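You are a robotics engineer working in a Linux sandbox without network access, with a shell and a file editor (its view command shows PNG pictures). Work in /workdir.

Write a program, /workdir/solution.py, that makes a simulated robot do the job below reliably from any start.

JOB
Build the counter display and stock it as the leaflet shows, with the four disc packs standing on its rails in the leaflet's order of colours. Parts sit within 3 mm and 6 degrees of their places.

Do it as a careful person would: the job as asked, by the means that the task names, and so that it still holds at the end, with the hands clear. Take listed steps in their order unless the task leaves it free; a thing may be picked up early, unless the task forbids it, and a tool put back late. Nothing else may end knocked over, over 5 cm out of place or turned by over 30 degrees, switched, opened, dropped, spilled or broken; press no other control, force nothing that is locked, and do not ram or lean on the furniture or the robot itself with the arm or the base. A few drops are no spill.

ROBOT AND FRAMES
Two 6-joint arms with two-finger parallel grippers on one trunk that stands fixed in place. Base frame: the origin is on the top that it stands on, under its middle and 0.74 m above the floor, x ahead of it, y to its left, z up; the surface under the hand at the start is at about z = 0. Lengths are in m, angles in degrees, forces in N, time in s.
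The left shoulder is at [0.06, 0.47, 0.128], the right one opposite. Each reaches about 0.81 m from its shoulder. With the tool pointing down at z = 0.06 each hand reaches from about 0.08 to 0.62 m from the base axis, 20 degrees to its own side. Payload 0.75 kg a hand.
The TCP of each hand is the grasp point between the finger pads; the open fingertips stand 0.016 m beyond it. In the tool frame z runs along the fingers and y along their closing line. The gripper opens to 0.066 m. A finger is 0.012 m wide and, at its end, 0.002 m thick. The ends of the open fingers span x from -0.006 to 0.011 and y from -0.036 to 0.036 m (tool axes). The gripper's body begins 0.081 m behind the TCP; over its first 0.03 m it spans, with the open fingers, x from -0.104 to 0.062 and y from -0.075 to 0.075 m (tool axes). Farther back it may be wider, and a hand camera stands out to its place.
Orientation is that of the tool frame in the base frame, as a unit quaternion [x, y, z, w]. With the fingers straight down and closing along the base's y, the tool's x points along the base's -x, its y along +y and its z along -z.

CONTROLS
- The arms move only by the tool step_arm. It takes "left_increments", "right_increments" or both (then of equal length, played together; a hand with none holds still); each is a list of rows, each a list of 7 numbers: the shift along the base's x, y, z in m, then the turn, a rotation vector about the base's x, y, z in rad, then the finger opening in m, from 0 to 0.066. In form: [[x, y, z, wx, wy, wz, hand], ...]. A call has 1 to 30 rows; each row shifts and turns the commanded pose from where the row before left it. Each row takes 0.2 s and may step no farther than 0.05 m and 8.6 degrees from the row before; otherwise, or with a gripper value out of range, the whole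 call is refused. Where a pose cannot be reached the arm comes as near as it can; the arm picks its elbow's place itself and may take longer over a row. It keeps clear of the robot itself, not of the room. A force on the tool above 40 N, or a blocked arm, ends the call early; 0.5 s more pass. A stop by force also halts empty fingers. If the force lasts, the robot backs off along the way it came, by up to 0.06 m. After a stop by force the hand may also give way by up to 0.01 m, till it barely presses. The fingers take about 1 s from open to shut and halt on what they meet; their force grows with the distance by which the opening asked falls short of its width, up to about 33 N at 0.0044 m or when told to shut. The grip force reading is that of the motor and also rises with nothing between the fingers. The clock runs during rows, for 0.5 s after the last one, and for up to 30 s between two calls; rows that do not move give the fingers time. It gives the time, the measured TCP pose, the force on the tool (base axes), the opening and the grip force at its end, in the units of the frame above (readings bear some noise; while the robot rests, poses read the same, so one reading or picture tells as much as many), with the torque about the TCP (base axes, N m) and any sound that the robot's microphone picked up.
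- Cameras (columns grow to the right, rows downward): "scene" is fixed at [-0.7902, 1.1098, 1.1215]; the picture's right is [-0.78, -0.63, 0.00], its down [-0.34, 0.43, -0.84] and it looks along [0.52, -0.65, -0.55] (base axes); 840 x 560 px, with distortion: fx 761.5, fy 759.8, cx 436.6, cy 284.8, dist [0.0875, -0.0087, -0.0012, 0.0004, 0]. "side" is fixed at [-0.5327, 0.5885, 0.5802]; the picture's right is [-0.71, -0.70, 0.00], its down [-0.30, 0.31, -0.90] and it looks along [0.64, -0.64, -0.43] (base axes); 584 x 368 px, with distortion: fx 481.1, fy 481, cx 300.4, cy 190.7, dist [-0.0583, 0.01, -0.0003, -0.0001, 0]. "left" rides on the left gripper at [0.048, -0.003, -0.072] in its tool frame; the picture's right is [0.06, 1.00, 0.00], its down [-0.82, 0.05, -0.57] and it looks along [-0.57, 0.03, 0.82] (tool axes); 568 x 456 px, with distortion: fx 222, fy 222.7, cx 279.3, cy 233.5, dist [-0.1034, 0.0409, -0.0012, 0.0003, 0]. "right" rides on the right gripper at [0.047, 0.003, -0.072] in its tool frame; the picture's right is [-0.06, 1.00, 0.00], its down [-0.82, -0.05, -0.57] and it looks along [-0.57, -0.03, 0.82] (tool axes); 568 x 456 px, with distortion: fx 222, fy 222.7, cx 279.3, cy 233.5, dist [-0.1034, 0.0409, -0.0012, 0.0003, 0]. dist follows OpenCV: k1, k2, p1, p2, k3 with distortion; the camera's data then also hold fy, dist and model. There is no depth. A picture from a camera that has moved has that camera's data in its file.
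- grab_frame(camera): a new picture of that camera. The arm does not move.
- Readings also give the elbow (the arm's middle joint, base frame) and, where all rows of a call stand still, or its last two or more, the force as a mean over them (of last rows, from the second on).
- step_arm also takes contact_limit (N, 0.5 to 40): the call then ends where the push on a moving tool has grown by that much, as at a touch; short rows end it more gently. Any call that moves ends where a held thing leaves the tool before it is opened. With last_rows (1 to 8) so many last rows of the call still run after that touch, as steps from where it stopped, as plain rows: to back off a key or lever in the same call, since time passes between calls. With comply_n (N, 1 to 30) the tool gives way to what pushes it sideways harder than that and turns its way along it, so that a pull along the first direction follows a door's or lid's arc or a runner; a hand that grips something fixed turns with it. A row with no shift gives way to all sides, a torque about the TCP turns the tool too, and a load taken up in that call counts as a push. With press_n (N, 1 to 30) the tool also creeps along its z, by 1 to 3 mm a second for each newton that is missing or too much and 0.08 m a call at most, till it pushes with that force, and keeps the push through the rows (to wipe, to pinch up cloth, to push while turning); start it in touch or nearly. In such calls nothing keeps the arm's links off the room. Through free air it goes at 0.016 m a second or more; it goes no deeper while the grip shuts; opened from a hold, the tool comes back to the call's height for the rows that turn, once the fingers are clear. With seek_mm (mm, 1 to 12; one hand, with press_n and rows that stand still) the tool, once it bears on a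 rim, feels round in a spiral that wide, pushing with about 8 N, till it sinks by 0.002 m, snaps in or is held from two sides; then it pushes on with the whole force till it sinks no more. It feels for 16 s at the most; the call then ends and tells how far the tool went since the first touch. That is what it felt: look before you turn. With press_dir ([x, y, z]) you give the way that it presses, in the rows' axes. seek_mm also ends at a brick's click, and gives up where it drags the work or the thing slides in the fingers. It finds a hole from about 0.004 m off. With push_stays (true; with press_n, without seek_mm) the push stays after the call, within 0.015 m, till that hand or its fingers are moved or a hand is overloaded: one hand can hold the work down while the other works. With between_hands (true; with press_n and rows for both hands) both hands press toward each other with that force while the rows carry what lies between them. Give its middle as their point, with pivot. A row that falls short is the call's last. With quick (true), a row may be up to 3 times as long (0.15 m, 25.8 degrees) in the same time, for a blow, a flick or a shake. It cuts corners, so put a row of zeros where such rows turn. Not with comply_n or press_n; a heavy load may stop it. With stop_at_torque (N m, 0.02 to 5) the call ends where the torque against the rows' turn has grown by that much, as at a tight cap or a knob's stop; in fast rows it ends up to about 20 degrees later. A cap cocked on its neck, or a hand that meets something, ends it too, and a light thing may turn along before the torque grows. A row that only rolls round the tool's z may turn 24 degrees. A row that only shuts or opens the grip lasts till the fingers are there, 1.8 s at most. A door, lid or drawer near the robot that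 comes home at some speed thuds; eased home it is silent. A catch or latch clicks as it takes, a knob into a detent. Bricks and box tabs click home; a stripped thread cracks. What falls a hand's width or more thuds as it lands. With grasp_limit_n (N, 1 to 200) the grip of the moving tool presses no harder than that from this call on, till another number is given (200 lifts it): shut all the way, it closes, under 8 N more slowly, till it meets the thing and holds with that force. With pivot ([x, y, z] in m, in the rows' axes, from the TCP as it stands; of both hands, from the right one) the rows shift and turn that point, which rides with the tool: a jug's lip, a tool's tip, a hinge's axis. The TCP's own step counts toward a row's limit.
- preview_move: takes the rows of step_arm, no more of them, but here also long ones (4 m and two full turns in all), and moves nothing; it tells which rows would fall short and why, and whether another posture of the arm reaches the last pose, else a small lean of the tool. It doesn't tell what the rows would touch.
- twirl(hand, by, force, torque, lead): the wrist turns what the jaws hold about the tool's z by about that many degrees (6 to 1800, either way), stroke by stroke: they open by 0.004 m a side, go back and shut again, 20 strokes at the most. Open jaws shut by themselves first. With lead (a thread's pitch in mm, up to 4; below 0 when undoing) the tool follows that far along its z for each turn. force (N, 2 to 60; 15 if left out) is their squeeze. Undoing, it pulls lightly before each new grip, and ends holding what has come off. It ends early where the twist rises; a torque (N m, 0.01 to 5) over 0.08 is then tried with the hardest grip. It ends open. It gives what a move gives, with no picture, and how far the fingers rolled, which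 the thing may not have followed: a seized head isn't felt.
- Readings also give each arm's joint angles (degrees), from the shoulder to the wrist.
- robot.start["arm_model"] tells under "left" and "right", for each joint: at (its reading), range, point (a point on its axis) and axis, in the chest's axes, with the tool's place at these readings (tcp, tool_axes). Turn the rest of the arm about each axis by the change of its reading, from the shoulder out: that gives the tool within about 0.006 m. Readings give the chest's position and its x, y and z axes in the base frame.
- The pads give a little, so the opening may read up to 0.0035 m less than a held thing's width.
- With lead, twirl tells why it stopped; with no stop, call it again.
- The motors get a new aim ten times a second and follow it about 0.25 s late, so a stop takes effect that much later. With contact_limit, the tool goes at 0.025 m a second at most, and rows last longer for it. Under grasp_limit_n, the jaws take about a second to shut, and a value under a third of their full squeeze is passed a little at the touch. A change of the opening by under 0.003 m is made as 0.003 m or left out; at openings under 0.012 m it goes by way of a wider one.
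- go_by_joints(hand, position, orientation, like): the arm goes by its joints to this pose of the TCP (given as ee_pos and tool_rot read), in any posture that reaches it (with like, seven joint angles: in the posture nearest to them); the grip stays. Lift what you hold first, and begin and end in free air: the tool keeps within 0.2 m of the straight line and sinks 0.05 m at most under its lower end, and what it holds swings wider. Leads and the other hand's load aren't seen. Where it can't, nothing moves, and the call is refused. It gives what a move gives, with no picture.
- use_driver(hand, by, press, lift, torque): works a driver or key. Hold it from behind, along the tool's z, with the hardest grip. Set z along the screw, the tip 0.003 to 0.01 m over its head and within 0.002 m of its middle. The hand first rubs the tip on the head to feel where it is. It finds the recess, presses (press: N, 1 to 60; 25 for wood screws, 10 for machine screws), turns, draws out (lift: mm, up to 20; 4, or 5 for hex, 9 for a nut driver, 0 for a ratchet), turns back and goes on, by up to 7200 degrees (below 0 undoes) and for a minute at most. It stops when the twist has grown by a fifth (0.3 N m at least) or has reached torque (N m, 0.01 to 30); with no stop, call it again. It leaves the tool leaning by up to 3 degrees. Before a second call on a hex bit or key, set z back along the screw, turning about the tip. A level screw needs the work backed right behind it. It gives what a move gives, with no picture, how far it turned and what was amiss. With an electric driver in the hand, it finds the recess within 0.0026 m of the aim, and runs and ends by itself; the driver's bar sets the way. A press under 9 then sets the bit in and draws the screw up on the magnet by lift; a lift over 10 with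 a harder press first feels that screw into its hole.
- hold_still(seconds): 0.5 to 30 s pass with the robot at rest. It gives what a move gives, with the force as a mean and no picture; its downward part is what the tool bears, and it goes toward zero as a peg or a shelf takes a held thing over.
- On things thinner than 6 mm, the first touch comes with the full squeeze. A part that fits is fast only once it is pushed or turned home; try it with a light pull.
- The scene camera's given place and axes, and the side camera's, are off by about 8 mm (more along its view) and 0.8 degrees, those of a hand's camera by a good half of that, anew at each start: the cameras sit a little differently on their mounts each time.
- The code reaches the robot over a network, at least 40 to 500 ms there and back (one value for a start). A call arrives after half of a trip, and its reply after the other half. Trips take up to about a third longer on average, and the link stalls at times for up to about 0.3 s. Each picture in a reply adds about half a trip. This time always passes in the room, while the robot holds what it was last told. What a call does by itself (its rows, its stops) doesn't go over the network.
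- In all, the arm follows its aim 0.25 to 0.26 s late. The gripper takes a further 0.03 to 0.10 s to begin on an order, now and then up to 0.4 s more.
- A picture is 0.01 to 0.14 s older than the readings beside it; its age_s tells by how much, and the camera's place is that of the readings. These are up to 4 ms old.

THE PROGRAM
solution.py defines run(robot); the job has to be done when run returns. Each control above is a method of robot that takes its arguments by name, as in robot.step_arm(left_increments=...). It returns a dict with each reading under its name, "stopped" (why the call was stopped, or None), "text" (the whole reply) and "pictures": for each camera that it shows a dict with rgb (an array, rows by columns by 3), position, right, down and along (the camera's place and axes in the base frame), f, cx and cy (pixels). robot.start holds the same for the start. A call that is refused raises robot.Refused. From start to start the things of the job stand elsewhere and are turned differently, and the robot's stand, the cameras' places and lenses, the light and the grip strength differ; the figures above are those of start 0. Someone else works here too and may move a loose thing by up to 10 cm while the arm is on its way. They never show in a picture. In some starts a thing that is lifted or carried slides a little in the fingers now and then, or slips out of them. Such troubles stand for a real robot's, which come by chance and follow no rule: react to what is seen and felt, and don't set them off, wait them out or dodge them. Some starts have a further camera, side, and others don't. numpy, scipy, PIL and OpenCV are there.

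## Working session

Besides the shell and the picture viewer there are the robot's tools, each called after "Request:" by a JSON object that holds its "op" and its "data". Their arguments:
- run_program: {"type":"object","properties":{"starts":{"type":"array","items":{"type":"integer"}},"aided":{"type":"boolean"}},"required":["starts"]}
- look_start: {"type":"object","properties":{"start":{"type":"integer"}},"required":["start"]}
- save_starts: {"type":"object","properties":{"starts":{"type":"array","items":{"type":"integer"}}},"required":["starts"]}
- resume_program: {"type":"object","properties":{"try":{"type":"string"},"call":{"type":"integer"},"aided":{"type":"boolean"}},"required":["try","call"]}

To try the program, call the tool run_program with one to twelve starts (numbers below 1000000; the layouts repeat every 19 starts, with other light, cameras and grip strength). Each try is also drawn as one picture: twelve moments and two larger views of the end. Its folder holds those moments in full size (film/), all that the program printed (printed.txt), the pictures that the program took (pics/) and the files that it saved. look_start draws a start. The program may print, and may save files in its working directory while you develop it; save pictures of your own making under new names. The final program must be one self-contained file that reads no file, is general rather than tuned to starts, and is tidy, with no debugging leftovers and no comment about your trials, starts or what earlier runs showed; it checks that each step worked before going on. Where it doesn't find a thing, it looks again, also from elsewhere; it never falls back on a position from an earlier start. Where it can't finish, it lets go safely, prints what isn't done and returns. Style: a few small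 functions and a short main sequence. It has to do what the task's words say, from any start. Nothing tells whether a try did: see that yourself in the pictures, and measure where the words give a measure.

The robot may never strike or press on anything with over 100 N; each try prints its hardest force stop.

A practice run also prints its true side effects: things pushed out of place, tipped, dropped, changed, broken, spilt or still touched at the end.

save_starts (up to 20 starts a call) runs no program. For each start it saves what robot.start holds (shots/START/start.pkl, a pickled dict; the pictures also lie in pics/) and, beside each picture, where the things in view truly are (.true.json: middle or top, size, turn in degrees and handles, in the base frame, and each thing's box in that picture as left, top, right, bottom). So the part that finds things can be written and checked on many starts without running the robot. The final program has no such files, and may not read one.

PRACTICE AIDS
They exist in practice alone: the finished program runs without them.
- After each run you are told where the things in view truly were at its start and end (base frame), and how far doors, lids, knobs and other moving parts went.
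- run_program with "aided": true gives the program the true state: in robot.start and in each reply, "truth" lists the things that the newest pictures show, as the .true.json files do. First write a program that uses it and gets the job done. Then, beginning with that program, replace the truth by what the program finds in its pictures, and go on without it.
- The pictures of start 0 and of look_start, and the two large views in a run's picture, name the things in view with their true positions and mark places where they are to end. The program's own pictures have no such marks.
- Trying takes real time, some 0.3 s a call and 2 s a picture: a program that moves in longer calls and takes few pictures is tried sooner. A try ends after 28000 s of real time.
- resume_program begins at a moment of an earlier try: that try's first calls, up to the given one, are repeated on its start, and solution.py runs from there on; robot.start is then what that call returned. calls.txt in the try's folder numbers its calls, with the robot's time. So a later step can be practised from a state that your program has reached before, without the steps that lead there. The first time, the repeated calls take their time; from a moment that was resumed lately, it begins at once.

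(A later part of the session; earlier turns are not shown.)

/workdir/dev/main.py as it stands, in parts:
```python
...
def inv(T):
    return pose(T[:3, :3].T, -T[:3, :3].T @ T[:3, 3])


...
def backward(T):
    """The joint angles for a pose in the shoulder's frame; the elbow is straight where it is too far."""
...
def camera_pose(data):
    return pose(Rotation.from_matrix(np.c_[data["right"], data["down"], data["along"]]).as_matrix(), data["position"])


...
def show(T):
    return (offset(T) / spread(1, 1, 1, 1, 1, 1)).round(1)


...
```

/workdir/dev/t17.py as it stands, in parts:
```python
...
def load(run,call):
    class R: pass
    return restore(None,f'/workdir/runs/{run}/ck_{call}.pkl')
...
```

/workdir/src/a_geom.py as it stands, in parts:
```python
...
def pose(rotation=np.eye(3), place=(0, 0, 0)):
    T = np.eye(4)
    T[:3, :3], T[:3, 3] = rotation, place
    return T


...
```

```bash
cd /workdir && cat src/k_job.py; cat runs/026_start45/debug.txt | head -150
```

```text
# ---------------------------------------------------------------- the job

class Step:
    """One of the leaflet's steps: a place on the base, the parts that may go there, and the one that is seen to sit there."""

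    def __init__(self, parts, place):
        self.parts, self.place, self.part = parts, place, None


def leaflet_steps(bench, order):
    ends = sorted((shift(-97), shift(97)), key=lambda place: (bench.base.pose @ place)[1, 3])
    packs = sorted(bench.named("pack"), key=lambda pack: order.index(pack.colour))
    return [*[Step(bench.named("side"), place) for place in ends],
            *[Step(bench.named("rail"), shift(0, y, 20)) for y in (14, -34)],
            *[Step([pack], shift(41.5 * (i - 1.5), -10, 52)) for i, pack in enumerate(packs)],
            Step(bench.named("sign"), shift(0, 50, 78)), Step(bench.named("tag"), shift(0, -61.7, 0))]


def spare_parts(bench, step):
    """The parts that are left for a step, or the one that is in a hand for it."""
    return [arm.load for arm in bench.arms if arm.load] or [part for part in step.parts if part.carrier is not bench.base]


def best_drag(bench):
    """A hold on the base and a path to where all parts can be set in, if they cannot where it lies."""
    base, jobs = bench.base, []
    for i, step in enumerate(bench.steps):
        part = ([part for part in step.parts if part.carrier is not base] or [None])[-1]
        if not step.part and part.shape in (SIDE, SIGN, TAG):
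            jobs.insert(0 if part.shape is TAG else len(jobs), (
                part, step.place, holds(bench.arms, part, part.pose, bench.without(part), False),
                [(earlier.parts[0].shape, earlier.place) for earlier in bench.steps[:i]]))
    things = bench.without(*bench.group(base), *[arm.load for arm in bench.arms])
    best = workability(bench.arms, base, jobs, things), None, None
    print("   workability", round(best[0], 2))
    if best[0] < 0.15:
        handles = sorted(holds(bench.free, base, base.pose, bench.without(base), False), key=lambda hold: hold.score)
        for hold in {(hold.arm, hold.grip.tool[0, 3] > 0): hold for hold in handles}.values():
            for path in drags(base, hold, things)[::4]:
                handicap = 1 + 0.05 * len(path)
                score = workability(bench.arms, Thing(base.name, BASE, path[-1]), jobs, things, best[0] * handicap) / handicap
                best = max(best, (score, hold, path), key=lambda entry: entry[0])
        print("   drag", round(best[0], 2), best[1] and (best[1].arm.name, len(best[2]), best[2][-1][:2, 3].round(3), round(heading(best[2][-1]))))
    return best[1:]


def release_base(bench, arm):
    base = bench.base
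    base.pose = shift(*base.pose[:2, 3] / MM, 22) @ turn("z", heading(base.pose))
    for step in bench.steps:
        if step.part:
            step.part.pose = base.pose @ step.place
    let_go(arm)


def place_base(bench):
    """Drags the base, by the wall beside an empty slot, to where the hands reach all of it."""
    hold, path = (None, None) if bench.steps[1].part else best_drag(bench)
    if hold:
        arm, base, display = hold.arm, bench.base, bench.group(bench.base)
        pick(bench, base, hold)
        for place in path:
            tool = place @ arm.grip
            arm.slide(tool, speed=0.7, force=2 * unit(tool[:3, 3] - arm.tool[:3, 3]))
        release_base(bench, arm)
        if refine(bench.tour(arm, [base.middle], (0.22, 0.3), 2), display, 2 * FLAT, bench.without(*display)) < FAIR:
            raise Missing(base)


def inspect(bench, steps, parts):
    """Looks closely with each hand, and counts a step as done only if its part sits in its place."""
    pictures = []
    for arm in bench.arms:
        bench.rest()
        bench.watch(arm, parts)
        pictures.append(arm.look())
    bench.rest()
    see_display(bench, pictures)
    for step, part in zip(steps, parts):
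        step.part, part.carrier, goal = None, None, bench.base.pose @ step.place
        match = refine(pictures, [part], spread(2, 2, 3, 2, 2, 2), bench.without(part))
        print("   inspected", part.name, round(match, 2), show(inv(goal) @ part.pose), round(miss(part, goal) / MM, 1))
        if match < FAIR:
            raise Missing(part)
        if miss(part, goal) < 0.0027:
            step.part, part.carrier, part.pose = part, bench.base, goal


def fit(bench, step):
    """Brings whichever of a step's parts is handiest to its place, and looks at it there."""
    goal, options = bench.base.pose @ step.place, []
    for part in spare_parts(bench, step):
        if miss(part, goal) < 0.0027 and len(bench.free) == 2:
            return inspect(bench, [step], [part])
        things = bench.without(part)
        picks, sets = holds(bench.arms, part, part.pose, things, False), holds(bench.arms, part, goal, things, True)
        options.append((plan(picks, sets, part, things), picks, sets, part, things))
    way, picks, sets, part, things = max(options, key=lambda option: option[0][0])
    score, first, last, meeting_place = way if way[0] > 0 else relay(bench.arms, picks, sets, part, things)
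    print(f"{part.name:5} {score:.2f}", *[f"{h.arm.name} {h.score:.2f} grip {GRIPS[part.shape].index(h.grip)}" for h in (first, last)], "HANDOVER" if meeting_place else "", len(picks), len(sets))
    place = None if last.place is None else inv(bench.base.pose) @ last.place
    if not first.arm.load:
        pick(bench, part, first)
    if meeting_place:
        hand_over(bench, first, last, *meeting_place)
    if place is not None:
        set_in(bench, last.arm, place)
        inspect(bench, [step], [part])


def build(bench):
    """Does the steps in their order, until a last look at the loose parts finds none left to do."""
    place_base(bench)
    for _ in range(24):
        if all(step.part for step in bench.steps):
            loose = [step for step in bench.steps if step.part.shape in (DISC, SIGN)]
            inspect(bench, loose, [step.part for step in loose])
        todo = [step for step in bench.steps if not step.part]
        if not todo:
            return
        fit(bench, todo[0])
    raise Trouble("a part does not stay in its place")


def withdraw(bench):
    """Gets the hands clear after a trouble; returns what they no longer hold."""
    held = {arm.load for arm in bench.arms if arm.load}
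    for arm in bench.arms:
        with contextlib.suppress(Trouble):
            arm.grasp(arm.asked)
        if arm.load is bench.base:
            release_base(bench, arm)
        elif arm.load and not arm.holds(arm.chosen.width):
            arm.load.pose, arm.load = shift(z=-500) @ arm.load.pose, None
    if bench.arms[0].load and bench.arms[0].load is bench.arms[1].load:
        let_go(bench.arms[0])
    for arm in bench.arms:
        away = shift(z=30) @ arm.tool if arm.load else arm.tool @ BACK
        if arm.clearance(arm.joints, arm.opening, bench.around(arm)) < 0.02 and margin(arm.model.joints(away)) > 2:
            arm.slide(away, speed=0.5)
    bench.rest()
    return list(held - {arm.load for arm in bench.arms})


def recover(bench, trouble):
    """Withdraws the hands and finds again whatever is not where it was."""
    for thing in set(withdraw(bench) + ([trouble.thing] if isinstance(trouble, Missing) else [])):
        thing.carrier = None
        bench.lost.append(bench.group(thing))
    if bench.lost:
        search(bench, [picture for group in bench.lost for picture in bench.circle(group[0].middle, 5)])


def persevere(bench):
    """Builds the display, starting afresh from how things stand after each trouble."""
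    trouble = None
    for _ in range(12):
        try:
            if trouble:
                print(f"Looking again, as {trouble}.")
                recover(bench, trouble)
            return build(bench)
        except Trouble as new:
            trouble = new
    raise trouble
   calibration [0.85 0.86 0.67 0.87 0.85 0.85 0.74 0.91 0.91 0.88 0.89 0.87 0.81 0.87] [2.6 1.2 1.6 0.4 0.5 1.3 0.8 0.5 0.7 1.2 0.6 1.5 2.7 0.5]
   found plan walnut 0.76 0.33 [ 0.504 -0.151  0.061]
   found rack beech 0.73 0.41 [0.366 0.267 0.009]
   found sign rest beech 0.63 0.3 [0.215 0.327 0.009]
   found rail rest walnut 0.65 0.68 [ 0.259 -0.294  0.013]
   found pack rest beech 0.79 0.61 [ 0.376 -0.246  0.008]
   found pack pink 0.78 0.68 [ 0.456 -0.369  0.035]
   found pack yellow 0.81 0.75 [ 0.116 -0.08   0.036]
   found pack green 0.78 0.77 [ 0.425 -0.049  0.033]
   found pack white 0.81 0.66 [ 0.467 -0.297  0.036]
   order ('pink', 'white', 'yellow', 'green') 3.0
CHECKPOINT 79 stock
   workability 0.27
side  0.27 left 0.94 grip 25 right 0.87 grip 11 HANDOVER 35 13
   pick rack 0.76 [-0.4  0.2  0.6 -0.2 -0.2  0.1]
   pick side 0.71 [-0.6  0.1  0.6 -0.2 -0.   0.2]
      shut [ 0.6  0.9  0.9  0.2 -0.2  0.1] 0.0083
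      grip 8 0.45 [ 1.4  1.3 -0.9 -0.6 -0.1 -0.2]
Looking again, as the side was not seen in the fingers.
CHECKPOINT 93 trouble
TROUBLE 93 0 the side was not seen in the fingers
   workability 0.27
side  0.24 left 1.00 grip 25 right 0.80 grip 9 HANDOVER 1 13
      grip 8 0.63 [ 0.4  0.5  0.4  0.1 -0.6 -0.3]
      shut [ 0.7 -0.6  2.8  0.1  0.1  0.1] 0.0078
      display 0.8 [-0.2  1.2 -0.7 -0.   0.  -0.1]
      grip 1 0.77 [ 2.3  0.6 -3.5  0.5  0.4  0.1]
      down [-2.6 -0.  -2.3 -0.1 12.4 -0.3]
      drag [-0.6  1.  -2.3  0.2 12.4 -0. ]
      yaw [ 0.   0.5 -4.3 -0.2 12.2 -0.2]
      deeper [ 0.4  0.4 -4.3 -0.1 12.2 -0.1]
      deeper [ 2.6 -1.1 -8.2 -0.4 -0.3  0.1]
      deeper [  2.5  -0.8 -12.9  -0.4  -0.1  -0.8]
      deeper [  1.9  -0.3 -15.   -0.2   0.   -0.7]
      display 0.76 [ 4.2 -0.8  0.  -0.1 -0.  -0.1]
      grip 1 0.71 [ 2.1 -0.5  0.5  0.4 -0.4  0.1]
   set side [-0.2  0.3  0.4  0.2 -0.3 -0.5] 0.7
      display 0.83 [-0.6 -0.5  1.1 -0.   0.  -0. ]
   inspected side 0.81 [-0.1  0.2  0.1  0.1  0.1 -0.3] 0.4
CHECKPOINT 145 fit 0
side  0.78 left 0.88 grip 12 left 0.88 grip 12  38 18
   pick rack 0.74 [ 0.1 -1.   0.6  0.2  0.1  0.3]
   pick side 0.73 [ 0.2 -0.9  0.7  0.2 -0.   0.2]
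      shut [-0.6  1.4  1.2 -0.   0.  -0.5] 0.0078
      display 0.81 [ 1.  -1.1 -0.4  0.1 -0.1  0.1]
      grip 1 0.78 [-1.6 -0.3 -2.9 -0.4 -0.1 -0.2]
      down [-2.   0.7 -2.3  0.2 11.9  0.4]
      drag [-0.7  0.1 -2.7  0.  12.  -0.4]
      yaw [ 0.4 -0.  -2.6  0.  11.9  0.1]
      deeper [ 0.4  0.1 -4.1  0.  11.9  0.2]
      deeper [ 1.1  0.1 -7.8  0.1 -0.1  0.2]
      deeper [  0.5   0.3 -12.5   0.2  -0.4   0.2]
      deeper [  0.4   0.4 -15.4   0.2  -0.2   0.1]
      display 0.84 [-1.5  0.2 -0.1  0.1  0.   0.2]
      grip 1 0.76 [-0.7  0.   0.5 -0.1  0.   0.1]
   set side [ 0.4 -0.2  0.1 -0.4  0.2 -0. ] 0.9
      display 0.77 [ 0.4  0.1  0.1 -0.  -0.  -0.1]
   inspected side 0.77 [-0.2 -0.1  0.2 -0.2  0.2  0.1] 0.3
CHECKPOINT 179 fit 1
rail  0.91 right 0.99 grip 6 right 0.92 grip 6  42 20
   pick rail rest 0.68 [ 0.6 -0.3 -0.2 -0.1 -0.2 -0.2]
   pick rail 0.76 [ 1.  -0.3  0.2 -0.1 -0.2 -0.2]
      shut [ 0.4  1.1  1.9 -0.1 -0.1 -0. ] 0.0165
      display 0.69 [-0.3  0.7 -0.  -0.1  0.1 -0. ]
      grip 8 0.63 [-4.5 -1.  -0.3 -0.   0.1 -0. ]
      feel [0. 0.] [-0.   0.  17.1 -0.1 -0.3 -0.2]
      feel [0. 0.] [-0.2 -1.1 13.  -0.1 -0.3  0. ]
      feel [0. 0.] [ 0.5 -0.8  8.1 -0.1 -0.2 -0.2]
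      feel [0. 0.] [ 0.3  0.5  2.6  0.   0.  -0.3]
      feel [0. 0.] [ 0.6  0.2 -0.2 -0.2 -0.1 -0.1]
      display 0.68 [-0.1  0.1 -0.  -0.1  0.  -0.1]
      grip 8 0.6 [-1.1 -1.1 -0.3  0.1  0.1 -0. ]
   set rail [-0.7 -0.5 -0.3  0.3 -0.1  0.1] 1.1
      display 0.69 [ 0.3 -0.2  0.3  0.1  0.2  0.1]
   inspected rail 0.67 [   0.8   -0.1   -0.1    0.1   23.  -178.5] 0.8
CHECKPOINT 221 fit 2
rail  0.99 right 0.99 grip 5 right 1.00 grip 5  38 24
   pick rail rest 0.71 [ 0.4 -1.1  0.5  0.4  0.2  0.2]
   pick rail 0.76 [ 0.4 -1.2  0.6  0.4  0.2  0.1]
      shut [-0.9 -1.1  3.3 -0.  -0.1 -0.4] 0.0162
      display 0.62 [-0.5  0.1 -0.1  0.  -0.1 -0.1]
      grip 8 0.6 [ 2.1 -1.  -2.2  0.2  0.1  0. ]
      feel [0. 0.] [-0.5  0.9 16.9  0.2  0.7 -0.1]
      feel [0. 0.] [-0.3  0.6 14.2  0.2  0.7 -0.1]
      feel [0. 0.] [-0.1 -0.3 11.4  0.4  0.3 -0. ]
      feel [0. 0.] [-0.8 -0.6  7.1  0.2  0.4 -0.1]
      feel [0. 0.] [-1.4 -0.5  4.2  0.2  0.4  0. ]
      feel [0. 0.] [-0.6 -0.8  1.   0.1  0.5  0.2]
      display 0.57 [ 0.4  0.3 -0.3  0.1 -0.1  0.1]
      grip 8 0.64 [ 2.1  1.4 -1.3 -0.  -0.6 -0.1]
   set rail [ 1.1  0.3  0.  -0.1 -0.  -0.3] 1.4
      display 0.57 [-0.2 -0.3  0.1 -0.  -0.  -0.1]
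   inspected rail 0.66 [0.6 0.3 0.  0.2 0.2 0.1] 0.9
CHECKPOINT 264 fit 3
pack  0.97 right 1.00 grip 0 right 0.97 grip 0  4 4
   pick pack 0.97 [-0.5  1.3  0.2 -0.  -0.1 -0.1]
   pick pack 0.97 [-0.4  1.3  0.2 -0.1 -0.1 -0.1]
      shut [-0.3  1.6  2.1 -0.1  0.3 -0.7] 0.0186
      display 0.54 [ 0.5 -0.2 -0.4  0.1 -0.1  0.2]
      grip 1 0.8 [-1.3  0.3  0.8  1.2 -0.6 -0.2]
      feel [0. 0.] [-0.4  2.3  6.   0.3  0.1  0.1]
      feel [0. 0.] [ 0.2 -2.6 -0.7  0.3  0.3 -0.5]
      display 0.49 [ 0.1 -0.5 -0.   0.  -0.   0. ]
      grip 1 0.76 [-2.   0.5  0.4  0.6 -0.4  0. ]
   set pack [-0.3  0.1 -1.   1.4 -0.5 -0.1] 1.1
      display 0.67 [ 0.   0.1  0.8 -0.   0.  -0.1]
   inspected pack 0.89 [   0.     0.2   -0.5   -0.4   46.4 -173.8] 0.6
CHECKPOINT 296 fit 4
pack  0.73 right 1.00 grip 0 right 0.73 grip 0  2 4
   pick pack 0.94 [-2.6 -0.3 -0.6  0.  -0.2 -0.3]
   pick pack 0.95 [-2.4 -0.3 -0.7  0.  -0.5 -0.4]
      shut [ 0.1  0.6  2.4  0.1  0.  -0.7] 0.0186
      display 0.59 [-0.   0.7 -0.4 -0.1  0.   0.1]
      grip 1 0.84 [-1.5 -0.6  0.7 -1.  -0.2  0.2]
      feel [0. 0.] [ 1.  -0.5  9.7 -0.2 -0.3  0.2]
      feel [0. 0.] [ 1.3 -0.7  5.6 -0.2 -0.3  0.2]
      feel [0. 0.] [ 1.3 -0.3  0.2 -0.1 -0.3  0.2]
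      feel [0. 0.] [-0.5  0.2 -0.7 -0.1 -0.3  0.1]
      display 0.53 [ 0.1  0.   0.1 -0.1 -0.1  0.1]
      grip 1 0.84 [-2.1 -0.  -0.1 -0.6 -0.1 -0.1]
   set pack [-2.7  0.5 -0.9 -0.9 -0.5 -0.2] 3.0
      display 0.49 [ 0.5 -0.   0.1  0.  -0.   0.1]
      grip 1 0.79 [-1.8 -0.6  0.4 -0.2 -0.2  0.2]
      feel [0. 0.] [ 1.7  2.5  9.4  0.1 -0.4  0.1]
      feel [0. 0.] [-0.9 -0.   3.9  0.1  0.1  0.3]
      feel [0. 0.] [ 0.3 -1.8 -0.4 -0.2 -0.  -0. ]
      display 0.51 [ 0.1 -0.1 -0.1 -0.  -0.   0. ]
      grip 1 0.82 [-2.3  0.3  0.2 -0.3 -0.4 -0. ]
   set pack [-1.8  0.6 -1.1  0.4 -0.6  0.1] 2.2
      display 0.59 [-0.3 -0.1 -0.5  0.1  0.1 -0.2]
      grip 1 0.82 [-2.  -0.   0.1 -0.2  0.   0. ]
      feel [0. 0.] [ 0.8  0.3  9.6 -0.2  0.2  0. ]
      feel [0. 0.] [-0.5 -1.3  4.9  0.2  0.   0.1]
      feel [0. 0.] [-0.1 -1.   0.3  0.   0.2 -0. ]
      display 0.58 [0.1 0.1 0.1 0.  0.  0. ]
      grip 1 0.8 [-2.1 -0.2  0.  -0.2 -0.3  0.2]
   set pack [-2.2 -0.  -0.1  0.1 -0.1  0. ] 2.2
      display 0.59 [-0.  -0.2 -0.2  0.   0.   0. ]
      grip 1 0.81 [-1.6 -0.3  0.3 -0.3  0.  -0.1]
      feel [0. 0.] [-0.7  0.6  9.7  0.3 -0.   0.4]
      feel [0. 0.] [ 0.3 -1.4  5.1 -0.3 -0.2 -0.2]
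      feel [0. 0.] [ 0.4 -0.6  1.7 -0.2 -0.3 -0.2]
      display 0.53 [ 0.3 -0.   0.1 -0.1 -0.1  0.2]
      grip 1 0.82 [-2.3 -0.  -0.2 -0.  -0.2  0. ]
   set pack [-2.3  0.7 -0.6  0.1 -0.3 -0.1] 2.5
      display 0.58 [-0.2  0.  -0.1  0.   0.1 -0.2]
      grip 1 0.81 [-1.9 -0.1  0.2 -0.1 -0.2 -0.1]
      feel [0. 0.] [ 0.4  0.9  8.  -0.1 -0.1  0.3]
      feel [0. 0.] [ 0.9 -1.8  3.  -0.2 -0.3  0.2]
      feel [0. 0.] [ 1.2 -0.8 -0.5 -0.2 -0.4 -0.4]
```

```bash
cd /workdir && sed -n 150,260p runs/026_start45/debug.txt; cat dev/rec.py; ls runs/026_start45 | head -30; cat dev/t17.py; sed -n 296,312p runs/026_start45/calls.txt | cut -c1-400
```

```text
      feel [0. 0.] [ 1.2 -0.8 -0.5 -0.2 -0.4 -0.4]
      feel [0. 0.] [-0.9  0.1 -0.6 -0.2 -0.3 -0.4]
      display 0.54 [ 0.1  0.2  0.5 -0.  -0.1  0.1]
      grip 1 0.82 [-1.7 -0.4  0.1 -0.2 -0.2  0.3]
   set pack [-2.3  0.6 -1.1 -0.3 -0.5  0.3] 2.7
Looking again, as the pack did not go in.
CHECKPOINT 373 trouble
TROUBLE 373 5 the pack did not go in
pack  0.73 right 1.00 grip 0 right 0.73 grip 0  1 4
      display 0.48 [ 0.1 -0.1 -0.3  0.  -0.1  0.1]
      grip 1 0.73 [-2.9  1.1  2.   1.5  0.4  0.1]
      feel [0. 0.] [ 1.1  0.9 10.2 -0.3 -0.5  0.2]
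      feel [0. 0.] [ 0.3 -1.3  7.3 -0.3 -0.4 -0.1]
      feel [0. 0.] [ 2.7 -2.   5.9 -0.4 -1.  -0.1]
      feel [-0.5  0.4] [ 0.1 -0.6  4.9 -0.4 -0.6 -0.2]
      feel [-0.8  1. ] [-0.3  2.6  2.4 -0.1 -0.4 -0. ]
      display 0.51 [-0.   0.1 -0.3  0.   0.  -0.1]
      grip 1 0.83 [-2.2 -0.1 -0.1  0.1 -0.5 -0.1]
   set pack [-2.6  1.4  0.6  0.2 -0.5 -0.4] 3.0
      display 0.53 [-0.  -0.  -0.1  0.1  0.  -0.2]
      grip 1 0.76 [-1.9 -0.1  0.3  0.4 -0.2  0.1]
      feel [0. 0.] [ 0.6 -0.5  9.6 -0.2 -0.  -0.1]
      feel [0. 0.] [-0.4  0.1  4.4 -0.  -0.3  0. ]
      feel [0. 0.] [ 0.2  0.1  1.2 -0.2 -0.2  0.3]
      display 0.5 [-0.  -0.1 -0.   0.  -0.   0. ]
      grip 1 0.83 [-2.3 -0.1  0.  -0.2 -0.3  0. ]
   set pack [-0.9  1.4  0.6  0.  -0.7 -0.5] 1.7
      display 0.47 [ 0.2  0.1  0.3 -0.1  0.1 -0. ]
   inspected pack 0.85 [  0.   -0.1  -0.6   0.3 -31.6 177.1] 0.7
CHECKPOINT 425 fit 5
pack  0.74 right 1.00 grip 1 right 0.74 grip 1  4 4
   pick pack 0.94 [ 1.   0.1 -0.4 -0.  -0.1 -0. ]
   pick pack 0.94 [ 1.1  0.1 -0.5 -0.  -0.3  0. ]
      shut [ 0.4  0.9  1.8 -0.1 -0.1 -0.1] 0.0186
      display 0.53 [-0.9 -0.5 -0.4 -0.1  0.  -0. ]
      grip 1 0.73 [-0.9  0.8  0.2  1.   0.7  0.4]
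      feel [0. 0.] [ 2.5  0.1 10.3 -0.2 -0.5  0.2]
      feel [0. 0.] [ 1.5 -0.7  5.1 -0.2 -0.5 -0.3]
      feel [0. 0.] [-0.7 -1.4  1.2 -0.2 -0.4  0.3]
      display 0.52 [ 0.2 -0.1 -0.2 -0.1 -0.   0. ]
      grip 1 0.83 [-0.5 -0.   0.3 -0.6 -0.3  0.2]
   set pack [-1.1 -0.7 -1.  -0.6 -0.6  0. ] 1.5
      display 0.56 [ 0.3 -0.1  0.7 -0.   0.  -0.2]
   inspected pack 0.88 [  0.2  -0.1  -0.9  -0.1 -17.5 179.1] 1.0
CHECKPOINT 461 fit 6
pack  0.68 right 0.91 grip 0 right 0.74 grip 0  4 4
   pick pack 0.86 [-0.2  1.3  0.1  0.   0.3  0.2]
   pick pack 0.86 [-0.2  1.2  0.4  0.1  0.4  0.2]
      shut [ 2.3 -1.4 -0.3  0.  -0.1 -0.3] 0.0186
      display 0.6 [-0.4  1.3  0.2 -0.   0.2 -0.2]
      grip 1 0.76 [-2.8  1.8 -3.2 -0.   1.2  0.2]
      feel [0. 0.] [-0.8 -0.8  8.5 -0.4  0.1 -0.1]
      feel [0. 0.] [ 1.7 -1.5  4.7 -0.4 -0.3  0.1]
      feel [0. 0.] [ 1.4 -0.6  0.9 -0.2 -0.2  0.2]
      feel [0. 0.] [ 1.3  0.3 -0.1 -0.3 -0.6 -0.2]
      feel [0. 0.] [ 0.9 -0.8  0.2 -0.5 -0.3  0.2]
      display 0.6 [ 0.1  0.2 -0.   0.   0.1 -0. ]
      grip 1 0.77 [-2.1 -0.4 -0.5 -0.5 -0.6 -0. ]
   set pack [-1.1 -0.6 -0.4 -0.5 -0.4  0.1] 1.4
      display 0.68 [-0.2 -1.2  0.5 -0.1  0.   0.2]
   inspected pack 0.86 [   0.1    0.1   -0.8    0.2   -0.8 -179.9] 0.9
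CHECKPOINT 501 fit 7
sign  0.89 left 0.94 grip 2 left 0.94 grip 2  52 54
   pick sign rest 0.81 [-0.3  0.3  0.4  0.1 -0.1 -0. ]
   pick sign 0.82 [-0.1  0.4  0.4  0.3 -0.  -0.1]
      shut [-0.1 -2.2  0.3  0.3 -0.   0.5] 0.0028
      display 0.74 [ 0.4  0.5 -0.1 -0.   0.   0. ]
      grip 1 0.84 [-0.2  0.1 -2.7  0.6  0.3 -0.4]
      feel [0. 0.] [ 0.7  0.1 33.5  0.1  0.  -0.1]
      feel [0. 0.] [ 0.3 -0.2 27.1 -0.1  0.1 -0.1]
      feel [0. 0.] [ 0.7  0.2 21.7 -0.1 -0.1  0. ]
      feel [0. 0.] [ 0.7  0.6 18.4  0.1 -0.1  0.1]
      feel [0. 0.] [ 0.3  0.3 14.  -0.1 -0.1  0.1]
      feel [0. 0.] [-0.3  0.4 10.2  0.  -0.  -0. ]
      feel [0. 0.] [ 0.1  0.4  8.3  0.1 -0.1  0. ]
      feel [-0.1 -0.9] [-0.9 -0.5  4.3  0.3 -0.3  0. ]
      feel [-0.1 -0.9] [-0.6 -0.4 -0.5  0.2 -0.   0.1]
      display 0.71 [-0.2  0.   0.2 -0.  -0.1 -0. ]
      grip 1 0.83 [-1.  -0.3 -0.6  0.1  0.3 -0.1]
   set sign [-1.6 -0.7 -0.4  0.3  0.8 -0.1] 2.3
      display 0.6 [-0.5 -0.8 -0.8  0.  -0.   0.1]
   inspected sign 0.81 [-0.3 -0.2  0.6  0.1  0.1 -0.2] 0.8
CHECKPOINT 539 fit 8
tag   0.33 left 0.92 grip 0 left 0.36 grip 0  8 14
   pick rack 0.64 [-1.9  1.1  0.4 -0.1 -0.   0.2]
   pick tag 0.82 [-1.3  1.2  0.3  0.   0.6 -0.1]
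      shut [-1.7 -0.8  0.2 -0.4 -0.2  0.6] 0.0031
      display 0.68 [ 0.8 -0.1 -0.3  0.1  0.  -0. ]
      grip 1 0.73 [-2.   0.9 -2.8  0.6  1.9 -0.6]
      down [ -0.8  -4.3  -0.4 -10.4  12.1   1.4]
      drag [ -0.3   0.9  -1.6 -10.2  12.    0.8]
      yaw [  0.1   1.3  -2.  -10.1  12.    0.8]
      deeper [ 1.2  2.4 -3.3  0.3  7.8  0.1]
      deeper [ 0.6  2.  -5.5  0.2  6.2  0.1]
      display 0.6 [-2.1 -2.1  0.8  0.2  0.  -0.8]
   inspected tag 0.72 [-0.2 -0.2  0.2  1.2 -0.5 -0.9] 1.0
CHECKPOINT 571 fit 9
      display 0.68 [-0.2  0.1 -0.   0.1 -0.   0. ]
   inspected pack 0.79 [-0.1  0.4 -1.2  1.8  0.  -0.1] 1.3
   inspected pack 0.85 [-0.1  0.2 -1.   0.1  0.3 -0.1] 1.1
   inspected pack 0.83 [ 0.2  0.2 -1.1  0.3  0.  -0.1] 1.2
   inspected pack 0.81 [ 0.7  0.2 -1.7  0.7  0.1  0.2] 1.9
   inspected sign 0.88 [-0.4 -0.1 -0.  -0.1 -0.  -0. ] 0.4
DONE 168
import json,pickle,os,time
class Rec:
    """Logs calls and pictures."""
    def __init__(s,robot):
        s.r=robot; s.start=robot.start; s.Refused=robot.Refused; s.n=0; s.log=open('log.jsonl','w'); s.last=robot.start; s.note={}
        os.makedirs('my',exist_ok=True); pickle.dump(robot.start,open('start.pkl','wb'))
    def __getattr__(s,name):
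        def f(**k):
            r=getattr(s.r,name)(**k); s.n+=1
            if 'left_ee_pos' in r: s.last=r
            d={a:b for a,b in r.items() if a not in('pictures','arm_model')}; d.update(n=s.n,call=name,args=k,**s.note)
            s.log.write(json.dumps(d,default=lambda o:o.tolist())+'\n'); s.log.flush()
            if name=='step_arm':
                ex=[l for l in r['text'].split('\n') if l.split(':')[0] not in s.start and 'joints allow' not in l and 'mean force' not in l]
                if r['stopped'] or ex: print('  !',s.n,r['stopped'],ex)
            return r
        return f
calls.txt
ck_145.pkl
ck_179.pkl
ck_221.pkl
ck_264.pkl
ck_296.pkl
ck_373.pkl
ck_425.pkl
ck_461.pkl
ck_501.pkl
ck_539.pkl
ck_571.pkl
ck_79.pkl
ck_93.pkl
debug.txt
film
film.png
log.jsonl
my
pics
printed.txt
solution.py
start.pkl
from runner import *
import builtins
def load(run,call):
    class R: pass
    return restore(None,f'/workdir/runs/{run}/ck_{call}.pkl')
if __name__=='__main__':
    bench,order,i=load('020_start50',159)
    for arm in bench.arms: print(arm.name,arm.joints.round(),arm.tool[:3,3].round(3),arm.opening)
    arm=bench.arms[1]; things=bench.around(arm)
    for t in things:
        print(t.name,round(arm.clearance(arm.joints,arm.opening,[t]),3),round(arm.clearance(arm.home,arm.opening,[t]),3),end='; ')
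    for s in np.linspace(0,1,21):
        q=arm.joints+(arm.home-arm.joints)*s
        print(s.round(2),arm.model.tool(q)[:3,3].round(3),sorted([(round(arm.clearance(q,arm.opening,[t]),3),t.name) for t in things])[:2])
296 843.5 s step_arm
297 850.0 s step_arm
298 850.1 s grab_frame
299 852.2 s step_arm
300 853.7 s step_arm
301 855.0 s step_arm
302 857.7 s step_arm
303 859.4 s step_arm
304 861.9 s step_arm
305 868.9 s step_arm
306 875.6 s step_arm
307 882.3 s step_arm
308 885.0 s step_arm
309 894.1 s step_arm
310 894.2 s grab_frame
311 894.5 s grab_frame
312 897.0 s step_arm
```

```bash
cd /workdir && cat > dev/t20.py <<'E'
import json,sys
from runner import *
from t17 import load
bench=load('026_start45',296)
arm=bench.arms[1]
L=[json.loads(l) for l in open('/workdir/runs/026_start45/log.jsonl')]
print(L[309].keys())
prev=None
for d in L[305:345]:
    if 'right_ee_pos' in d:
        print(d['n'],d['call'],d.get('clock'),d['right_ee_pos'],d['right_tool_rot'],d['right_joint angles'],d['right_force'])
    else: print(d['n'],d['call'],d['args'],d['text'][:200])
E
cd dev && python t20.py; ls ../runs/026_start45/pics | sed -n 60,90p; cat ../runs/026_start45/pics/$(ls ../runs/026_start45/pics | grep json | sed -n 70p)
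```

```text
dict_keys(['stopped', 'text', 'taken', 'n', 'call', 'args'])
306 step_arm 875.6 [0.3641, -0.0966, 0.2334] [0.74, -0.666, 0.063, 0.063] [53.5, 35.6, 0.0, 36.5, -7.2, 115.7, -45.2] [1.8, 2.5, 1.7]
307 step_arm 882.3 [0.2675, 0.0132, 0.1526] [0.986, 0.1, 0.107, 0.075] [72.3, 38.7, 0.0, 47.3, -14.8, 96.7, -120.8] [5.1, 12.9, 2.8]
308 step_arm 885.0 [0.2657, 0.0213, 0.121] [0.988, 0.074, 0.132, -0.006] [72.4, 32.4, 0.0, 64.4, -14.2, 77.2, -113.7] [3.6, 11.0, -0.5]
309 step_arm 894.1 [0.2649, 0.0209, 0.1217] [0.988, 0.074, 0.132, -0.006] [72.5, 32.2, 0.0, 64.6, -14.2, 77.2, -113.7] [2.1, 5.1, 0.7]
310 grab_frame {'camera': 'left'} taken
311 grab_frame {'camera': 'right'} taken
312 step_arm 897.0 [0.2606, 0.0199, 0.1075] [0.99, 0.071, 0.123, -0.006] [72.6, 32.5, 0.0, 66.8, -13.4, 75.2, -112.9] [1.3, 1.3, 2.4]
313 step_arm 898.5 [0.2615, 0.0185, 0.1074] [0.989, 0.075, 0.125, -0.002] [72.5, 32.5, 0.0, 66.8, -13.7, 75.5, -113.4] [1.1, 5.0, -1.9]
314 step_arm 899.8 [0.265, 0.018, 0.1096] [0.989, 0.072, 0.126, -0.005] [72.1, 32.2, 0.0, 66.9, -13.7, 75.2, -113.4] [0.1, 2.8, -1.6]
315 step_arm 901.1 [0.2642, 0.0184, 0.1098] [0.99, 0.068, 0.125, -0.007] [72.2, 32.1, 0.0, 66.9, -13.5, 75.1, -112.9] [2.3, 8.5, 0.0]
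316 step_arm 902.4 [0.2621, 0.0186, 0.1101] [0.989, 0.076, 0.127, -0.005] [72.5, 32.1, 0.0, 67.0, -13.8, 75.3, -113.5] [3.2, 5.0, -0.4]
317 step_arm 903.9 [0.2644, 0.0199, 0.1068] [0.989, 0.074, 0.128, -0.009] [72.3, 32.4, 0.0, 67.1, -13.8, 74.5, -113.2] [-0.3, -0.5, 2.0]
318 step_arm 905.5 [0.2659, 0.0205, 0.103] [0.989, 0.073, 0.128, -0.009] [72.1, 32.7, 0.0, 67.3, -13.7, 73.8, -113.2] [-0.8, 1.1, 2.1]
319 step_arm 907.0 [0.2674, 0.0208, 0.0979] [0.989, 0.073, 0.127, -0.009] [72.0, 33.1, 0.0, 67.6, -13.7, 73.1, -113.2] [-0.3, 1.2, 0.9]
320 step_arm 908.5 [0.2665, 0.0184, 0.098] [0.99, 0.072, 0.124, -0.005] [71.9, 32.9, 0.0, 67.8, -13.6, 73.6, -113.2] [2.9, 11.0, -0.6]
321 step_arm 909.8 [0.2676, 0.019, 0.0968] [0.989, 0.072, 0.127, -0.009] [71.9, 32.8, 0.0, 68.4, -13.8, 72.7, -113.0] [1.4, 7.5, 1.7]
322 step_arm 911.1 [0.2674, 0.0188, 0.0968] [0.989, 0.072, 0.127, -0.009] [71.9, 32.7, 0.0, 68.4, -13.7, 72.7, -113.0] [-1.9, -5.7, 0.0]
323 grab_frame {'camera': 'left'} taken
324 grab_frame {'camera': 'right'} taken
325 step_arm 915.2 [0.2666, 0.0145, 0.1235] [0.989, 0.076, 0.124, -0.009] [71.7, 30.9, 0.0, 66.3, -13.1, 76.6, -114.8] [-0.7, 0.1, -3.9]
326 grab_frame {'camera': 'left'} taken
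327 grab_frame {'camera': 'right'} taken
328 step_arm 918.3 [0.2621, 0.0184, 0.112] [0.99, 0.074, 0.118, -0.006] [72.1, 32.2, 0.0, 66.3, -12.7, 76.0, -114.0] [-1.6, -7.8, -2.2]
329 step_arm 919.8 [0.2618, 0.0196, 0.1067] [0.99, 0.075, 0.117, -0.01] [72.1, 32.3, 0.0, 67.1, -12.5, 74.7, -113.9] [0.9, 1.6, 2.2]
330 step_arm 921.3 [0.2664, 0.0181, 0.1024] [0.99, 0.076, 0.117, -0.005] [71.6, 32.9, 0.0, 66.9, -12.6, 74.8, -114.5] [-2.1, -5.6, -2.1]
331 step_arm 922.9 [0.2692, 0.0198, 0.0988] [0.99, 0.073, 0.12, -0.007] [71.5, 33.3, 0.0, 66.9, -12.9, 73.9, -114.1] [-0.7, -0.4, 1.4]
332 step_arm 924.2 [0.2676, 0.0197, 0.0976] [0.991, 0.075, 0.112, -0.007] [71.4, 33.4, 0.0, 66.9, -12.1, 74.2, -114.7] [-3.3, -6.1, 0.3]
333 grab_frame {'camera': 'left'} taken
334 grab_frame {'camera': 'right'} taken
335 step_arm 928.1 [0.2671, 0.0159, 0.1252] [0.991, 0.08, 0.109, -0.008] [71.1, 31.7, 0.0, 64.4, -11.4, 78.2, -116.5] [0.3, -0.7, -3.7]
336 grab_frame {'camera': 'left'} taken
337 grab_frame {'camera': 'right'} taken
338 step_arm 931.2 [0.2637, 0.0188, 0.1133] [0.99, 0.076, 0.118, -0.009] [71.9, 32.1, 0.0, 66.1, -12.5, 75.8, -114.5] [0.5, -0.2, 2.0]
339 step_arm 932.5 [0.2622, 0.0174, 0.1104] [0.991, 0.076, 0.113, -0.004] [71.9, 32.4, 0.0, 66.1, -12.1, 76.3, -114.5] [-1.3, -6.9, -1.4]
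340 step_arm 933.9 [0.2624, 0.0203, 0.1104] [0.991, 0.075, 0.113, -0.011] [71.9, 32.4, 0.0, 66.1, -12.0, 75.6, -114.4] [-0.4, -1.6, -0.9]
341 step_arm 935.2 [0.263, 0.0186, 0.1114] [0.991, 0.073, 0.115, -0.007] [71.9, 32.4, 0.0, 65.9, -12.3, 76.2, -114.2] [0.8, -0.2, -0.4]
342 step_arm 936.7 [0.2638, 0.0198, 0.1073] [0.99, 0.074, 0.117, -0.006] [71.9, 32.8, 0.0, 66.1, -12.5, 75.5, -114.2] [-0.5, -2.7, 0.8]
343 step_arm 938.2 [0.2672, 0.0192, 0.1036] [0.991, 0.075, 0.113, -0.007] [71.4, 33.1, 0.0, 66.3, -12.1, 75.1, -114.8] [-0.4, -0.6, 1.9]
344 step_arm 939.7 [0.2683, 0.0198, 0.0991] [0.991, 0.073, 0.115, -0.006] [71.4, 33.5, 0.0, 66.5, -12.4, 74.5, -114.4] [0.9, 2.0, 1.9]
345 step_arm 941.0 [0.2676, 0.0197, 0.0985] [0.991, 0.072, 0.113, -0.006] [71.4, 33.5, 0.0, 66.5, -12.2, 74.5, -114.4] [-0.1, -0.5, 0.2]
080_right.png
083_right.json
083_right.png
085_right.json
085_right.png
088_right.json
088_right.png
090_right.json
090_right.png
092_right.json
092_right.png
095_right.json
095_right.png
099_right.json
099_right.png
101_right.json
101_right.png
105_left.json
105_left.png
117_left.json
117_left.png
118_right.json
118_right.png
132_left.json
132_left.png
133_right.json
133_right.png
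150_left.json
150_left.png
151_right.json
151_right.png
{"position": [0.1993, -0.0966, 0.1427], "right": [-0.7953, 0.6061, 0.0115], "down": [0.3012, 0.3786, 0.8752], "along": [0.5261, 0.6995, -0.4837], "f": 222.0, "cx": 279.3, "cy": 233.5, "fy": 222.7, "dist": [-0.1034, 0.0409, -0.0012, 0.0003, 0], "model": "radial", "age_s": 0.042}
```

```bash
cd /workdir && cat > dev/t20.py <<'E'
import json,sys,glob
from runner import *
from t17 import load
run='026_start45'
bench=load(run,296)
L=[json.loads(l) for l in open(f'/workdir/runs/{run}/log.jsonl')]
fs=sorted(glob.glob(f'/workdir/runs/{run}/pics/*.json'))
G=[d for d in L if d['call']=='grab_frame']
fs=[f for f in fs if not f.split('/')[-1].startswith('000')]
print(len(fs),len(G))
for f,d in list(zip(fs,G))[45:]:
    name=d['args']['camera']; arm=bench.arms[name=='right']
    prev=[e for e in L[:d['n']] if name+'_ee_pos' in e][-1]
    rd=pose(Rotation.from_quat(prev[name+'_tool_rot']).as_matrix(),prev[name+'_ee_pos'])
    cam=camera_pose(json.load(open(f)))@inv(arm.mount)
    print(f.split('/')[-1],d['n'],name,show(inv(rd)@cam),(backward(inv(arm.shoulder)@cam)-backward(inv(arm.shoulder)@rd)).round(2))
E
cd dev && python t20.py | head -70
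```

```text
132 132
180_left.json 147 left [ 0.2  0.3 -0.2  0.   0.1  0. ] [ 0.06 -0.06  0.02 -0.09  0.06  0.17]
191_left.json 157 left [ 0.1  0.2 -0.3 -0.   0.1  0. ] [ 0.04 -0.01 -0.06 -0.15  0.13  0.16]
192_right.json 158 right [ 1.7  1.6 -1.   0.2  0.  -0. ] [-0.18 -0.56  1.05  0.12 -0.45 -0.47]
202_left.json 167 left [ 0.   0.5 -0.2 -0.  -0.  -0.1] [-0.01 -0.07  0.09  0.04  0.02 -0.09]
203_right.json 168 right [ 2.   1.6 -1.   0.1 -0.1 -0. ] [-0.23 -0.49  0.99  0.22 -0.33 -0.58]
210_left.json 175 left [ 0.1  0.  -0.2 -0.1  0.1 -0.1] [-0.03  0.05 -0.14  0.1   0.23 -0.18]
214_right.json 178 right [ 0.5  2.1 -0.3  0.2 -0.1  0. ] [-0.05 -0.94  1.75  0.05 -1.06  0.1 ]
218_right.json 181 right [ 1.4  1.   0.3  0.1 -0.1  0. ] [ 0.12 -0.35  0.41 -0.1  -0.14  0.24]
231_left.json 193 left [ 0.2 -0.3 -0.2  0.1  0.2 -0. ] [-0.03  0.05 -0.13  0.13  0.24 -0.11]
232_right.json 194 right [-0.9  0.9  0.1  0.1  0.1  0.1] [-0.21 -0.11  0.17  0.19 -0.16 -0.19]
246_left.json 207 left [ 0.3 -0.4  0.   0.   0.3 -0. ] [-0.07 -0.01 -0.03  0.25  0.13 -0.16]
247_right.json 208 right [-0.8  1.1  0.   0.1  0.1  0. ] [-0.18 -0.03  0.01  0.12 -0.02 -0.19]
255_left.json 216 left [-0.  -0.   0.1  0.   0.2  0. ] [ 0.01  0.19 -0.3  -0.05  0.29  0.  ]
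260_right.json 220 right [ 1.4  0.1 -0.5  0.1 -0.1 -0. ] [ 0.09 -0.34  0.55 -0.19 -0.28  0.19]
263_right.json 223 right [ 1.4  0.2 -0.4  0.1 -0.1 -0. ] [-0.19 -0.31  0.28 -0.03 -0.12 -0.17]
278_left.json 237 left [ 0.9  0.3 -0.8 -0.   0.1  0.1] [-0.11 -0.16  0.16 -0.18  0.11  0.19]
279_right.json 238 right [-0.9  1.1  0.4  0.1  0.2  0. ] [-0.21 -0.09  0.25  0.13 -0.26 -0.22]
294_left.json 252 left [ 0.6  0.1 -0.7  0.   0.1  0. ] [-0.06 -0.14  0.1  -0.26  0.02  0.21]
295_right.json 253 right [-0.8  1.3  0.1  0.1  0.1  0.1] [-0.22 -0.01  0.07  0.12 -0.08 -0.17]
303_left.json 260 left [ 0.9  0.  -0.4  0.1  0.1  0.1] [-0.   -0.12  0.17 -0.19 -0.03  0.22]
306_right.json 263 right [ 1.2 -0.  -0.4  0.  -0.  -0. ] [ 0.06 -0.2   0.33 -0.12 -0.13  0.14]
309_right.json 266 right [-0.3 -0.2  0.1  0.   0.  -0. ] [-0.02  0.06 -0.06 -0.03  0.02 -0.05]
321_left.json 277 left [-0.  -0.1 -0.3  0.1  0.1 -0.1] [-0.03  0.09 -0.21  0.09  0.24 -0.16]
322_right.json 278 right [-0.1  1.9 -0.1  0.2  0.1  0. ] [-0.06 -0.66  1.18 -0.06 -0.73  0.21]
328_left.json 284 left [ 0.3 -0.3 -0.2  0.2  0.1 -0.1] [-0.    0.08 -0.17  0.1   0.26 -0.14]
329_right.json 285 right [-0.3  2.2 -0.4  0.3  0.1 -0. ] [-0.05 -0.77  1.36 -0.07 -0.82  0.22]
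337_left.json 292 left [-0.6  0.1 -0.3  0.1 -0.1 -0.1] [-0.   -0.09  0.09  0.12  0.02 -0.1 ]
340_right.json 295 right [-0.3 -0.4 -0.4  0.1  0.  -0. ] [-0.05 -0.04  0.02 -0.    0.09 -0.09]
343_right.json 298 right [-1.   1.5 -0.2  0.2  0.1 -0. ] [-0.26  0.3  -0.43  0.14  0.32 -0.33]
356_left.json 310 left [ 0.1 -0.4  0.1  0.3  0.1 -0.1] [-0.04  0.1  -0.18  0.15  0.28 -0.13]
357_right.json 311 right [-0.1  2.1  0.1  0.2  0.   0. ] [-0.13 -0.61  1.06  0.06 -0.7  -0.03]
370_left.json 323 left [ 0.1 -0.5  0.   0.1  0.1 -0.1] [-0.01  0.   -0.01  0.11  0.12 -0.12]
371_right.json 324 right [ 0.1  2.3 -0.3  0.2 -0.   0.1] [-0.16 -0.6   0.96  0.1  -0.58 -0.01]
373_left.json 326 left [ 0.2 -0.5  0.1  0.2  0.1 -0.1] [-0.01  0.    0.01  0.1   0.11 -0.08]
374_right.json 327 right [ 0.5  1.9 -0.3  0.2  0.  -0. ] [-0.17 -0.52  0.8   0.05 -0.54 -0.14]
380_left.json 333 left [ 0.  -0.4  0.   0.1  0.  -0.2] [-0.01  0.01 -0.02  0.06  0.14 -0.18]
381_right.json 334 right [-0.   2.2 -0.2  0.3  0.1 -0. ] [-0.12 -0.66  1.11  0.01 -0.74 -0.08]
383_left.json 336 left [ 0.  -0.5  0.   0.1  0.1 -0.2] [-0.04 -0.03  0.02  0.15  0.09 -0.17]
384_right.json 337 right [ 0.1  2.1 -0.1  0.2  0.  -0.1] [-0.16 -0.6   1.01  0.08 -0.66 -0.15]
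393_left.json 346 left [ 0.2 -0.7 -0.   0.2  0.1 -0.1] [-0.01 -0.03  0.04  0.15  0.13 -0.1 ]
394_right.json 347 right [ 0.3  2.1 -0.1  0.2  0.1 -0.1] [-0.15 -0.56  0.95  0.02 -0.64 -0.15]
396_left.json 349 left [ 0.5 -0.7  0.   0.2  0.1 -0.1] [ 0.01 -0.01  0.03  0.17  0.14 -0.05]
397_right.json 350 right [ 0.2  2.  -0.1  0.3  0.   0.1] [-0.16 -0.6   1.    0.08 -0.69 -0.02]
403_left.json 356 left [ 0.4 -0.7  0.   0.2  0.1 -0.1] [-0.    0.02 -0.02  0.17  0.18 -0.04]
404_right.json 357 right [ 0.1  2.2  0.2  0.1 -0.   0. ] [-0.15 -0.48  0.85  0.05 -0.49 -0.06]
407_left.json 359 left [ 0.5 -0.7 -0.   0.2  0.1 -0.2] [ 0.01  0.02 -0.02  0.16  0.17 -0.14]
408_right.json 360 right [ 0.2  2.1 -0.2  0.2  0.  -0. ] [-0.15 -0.59  0.96  0.07 -0.62 -0.14]
419_left.json 371 left [ 0.2 -0.7 -0.   0.2  0.1 -0.1] [-0.01  0.01 -0.04  0.15  0.21 -0.14]
420_right.json 372 right [ 0.4  1.8 -0.1  0.2 -0.  -0.1] [-0.18 -0.49  0.81  0.11 -0.56 -0.23]
432_left.json 383 left [ 0.2 -0.1 -0.3  0.2  0.1 -0. ] [-0.02  0.19 -0.37  0.11  0.35 -0.13]
433_right.json 384 right [ 0.1  2.  -0.2  0.3  0.1 -0. ] [-0.12 -0.65  1.07  0.01 -0.74 -0.07]
448_left.json 399 left [ 0.5 -0.2 -0.3  0.1  0.1 -0.1] [ 0.04  0.08 -0.16  0.07  0.2  -0.13]
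449_right.json 400 right [0.3 2.2 0.1 0.3 0.  0. ] [-0.18 -0.6   1.03  0.07 -0.74 -0.06]
451_left.json 402 left [ 0.4 -0.1 -0.4  0.1  0.2 -0.1] [ 0.    0.07 -0.2   0.15  0.2  -0.15]
452_right.json 403 right [ 0.4  2.  -0.5  0.2 -0.   0. ] [-0.17 -0.53  0.78  0.1  -0.47 -0.11]
458_left.json 409 left [ 0.5  0.1 -0.2  0.1  0.2 -0.1] [-0.    0.16 -0.3   0.14  0.26 -0.13]
459_right.json 410 right [ 0.2  2.2 -0.1  0.2  0.  -0. ] [-0.15 -0.57  0.96  0.04 -0.63 -0.1 ]
468_left.json 418 left [-0.1  0.1 -0.5 -0.   0.   0. ] [-0.01  0.08 -0.24  0.01  0.18  0.07]
473_right.json 423 right [ 0.1  2.2 -0.7  0.2  0.1 -0.1] [-0.27 -0.4   0.74  0.17 -0.36 -0.56]
477_right.json 427 right [-0.8  1.   0.2  0.1  0.1  0. ] [-0.24 -0.07  0.15  0.12 -0.16 -0.24]
488_left.json 437 left [ 0.4 -0.5 -0.3  0.2  0.2 -0.1] [-0.    0.06 -0.16  0.19  0.22 -0.13]
489_right.json 438 right [ 0.1  0.   0.  -0.   0.   0. ] [-0.01 -0.03  0.05  0.04 -0.06 -0.01]
498_left.json 447 left [ 0.3 -0.4 -0.3  0.1  0.1 -0. ] [ 0.    0.02 -0.12  0.16  0.17 -0.03]
499_right.json 448 right [ 0.  -0.3 -0.1  0.1  0.  -0. ] [ 0.01  0.02 -0.06 -0.06  0.15 -0.02]
508_left.json 456 left [-0.9 -0.  -0.4  0.1 -0.   0.1] [-0.08 -0.15  0.21  0.08  0.03 -0.02]
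512_right.json 460 right [ 1.4  1.  -0.   0.2 -0.1  0. ] [-0.03 -0.54  0.88 -0.03 -0.57  0.03]
515_right.json 463 right [ 1.8  0.9 -1.3  0.1 -0.1 -0. ] [-0.19 -0.26  0.63  0.41 -0.04 -0.67]
527_left.json 474 left [ 0.3 -0.7 -0.3  0.1  0.1 -0.1] [ 0.03 -0.05  0.04  0.08  0.16 -0.03]
528_right.json 475 right [0.5 2.1 0.2 0.3 0.1 0. ] [-0.25 -0.44  0.77  0.11 -0.54 -0.26]
```

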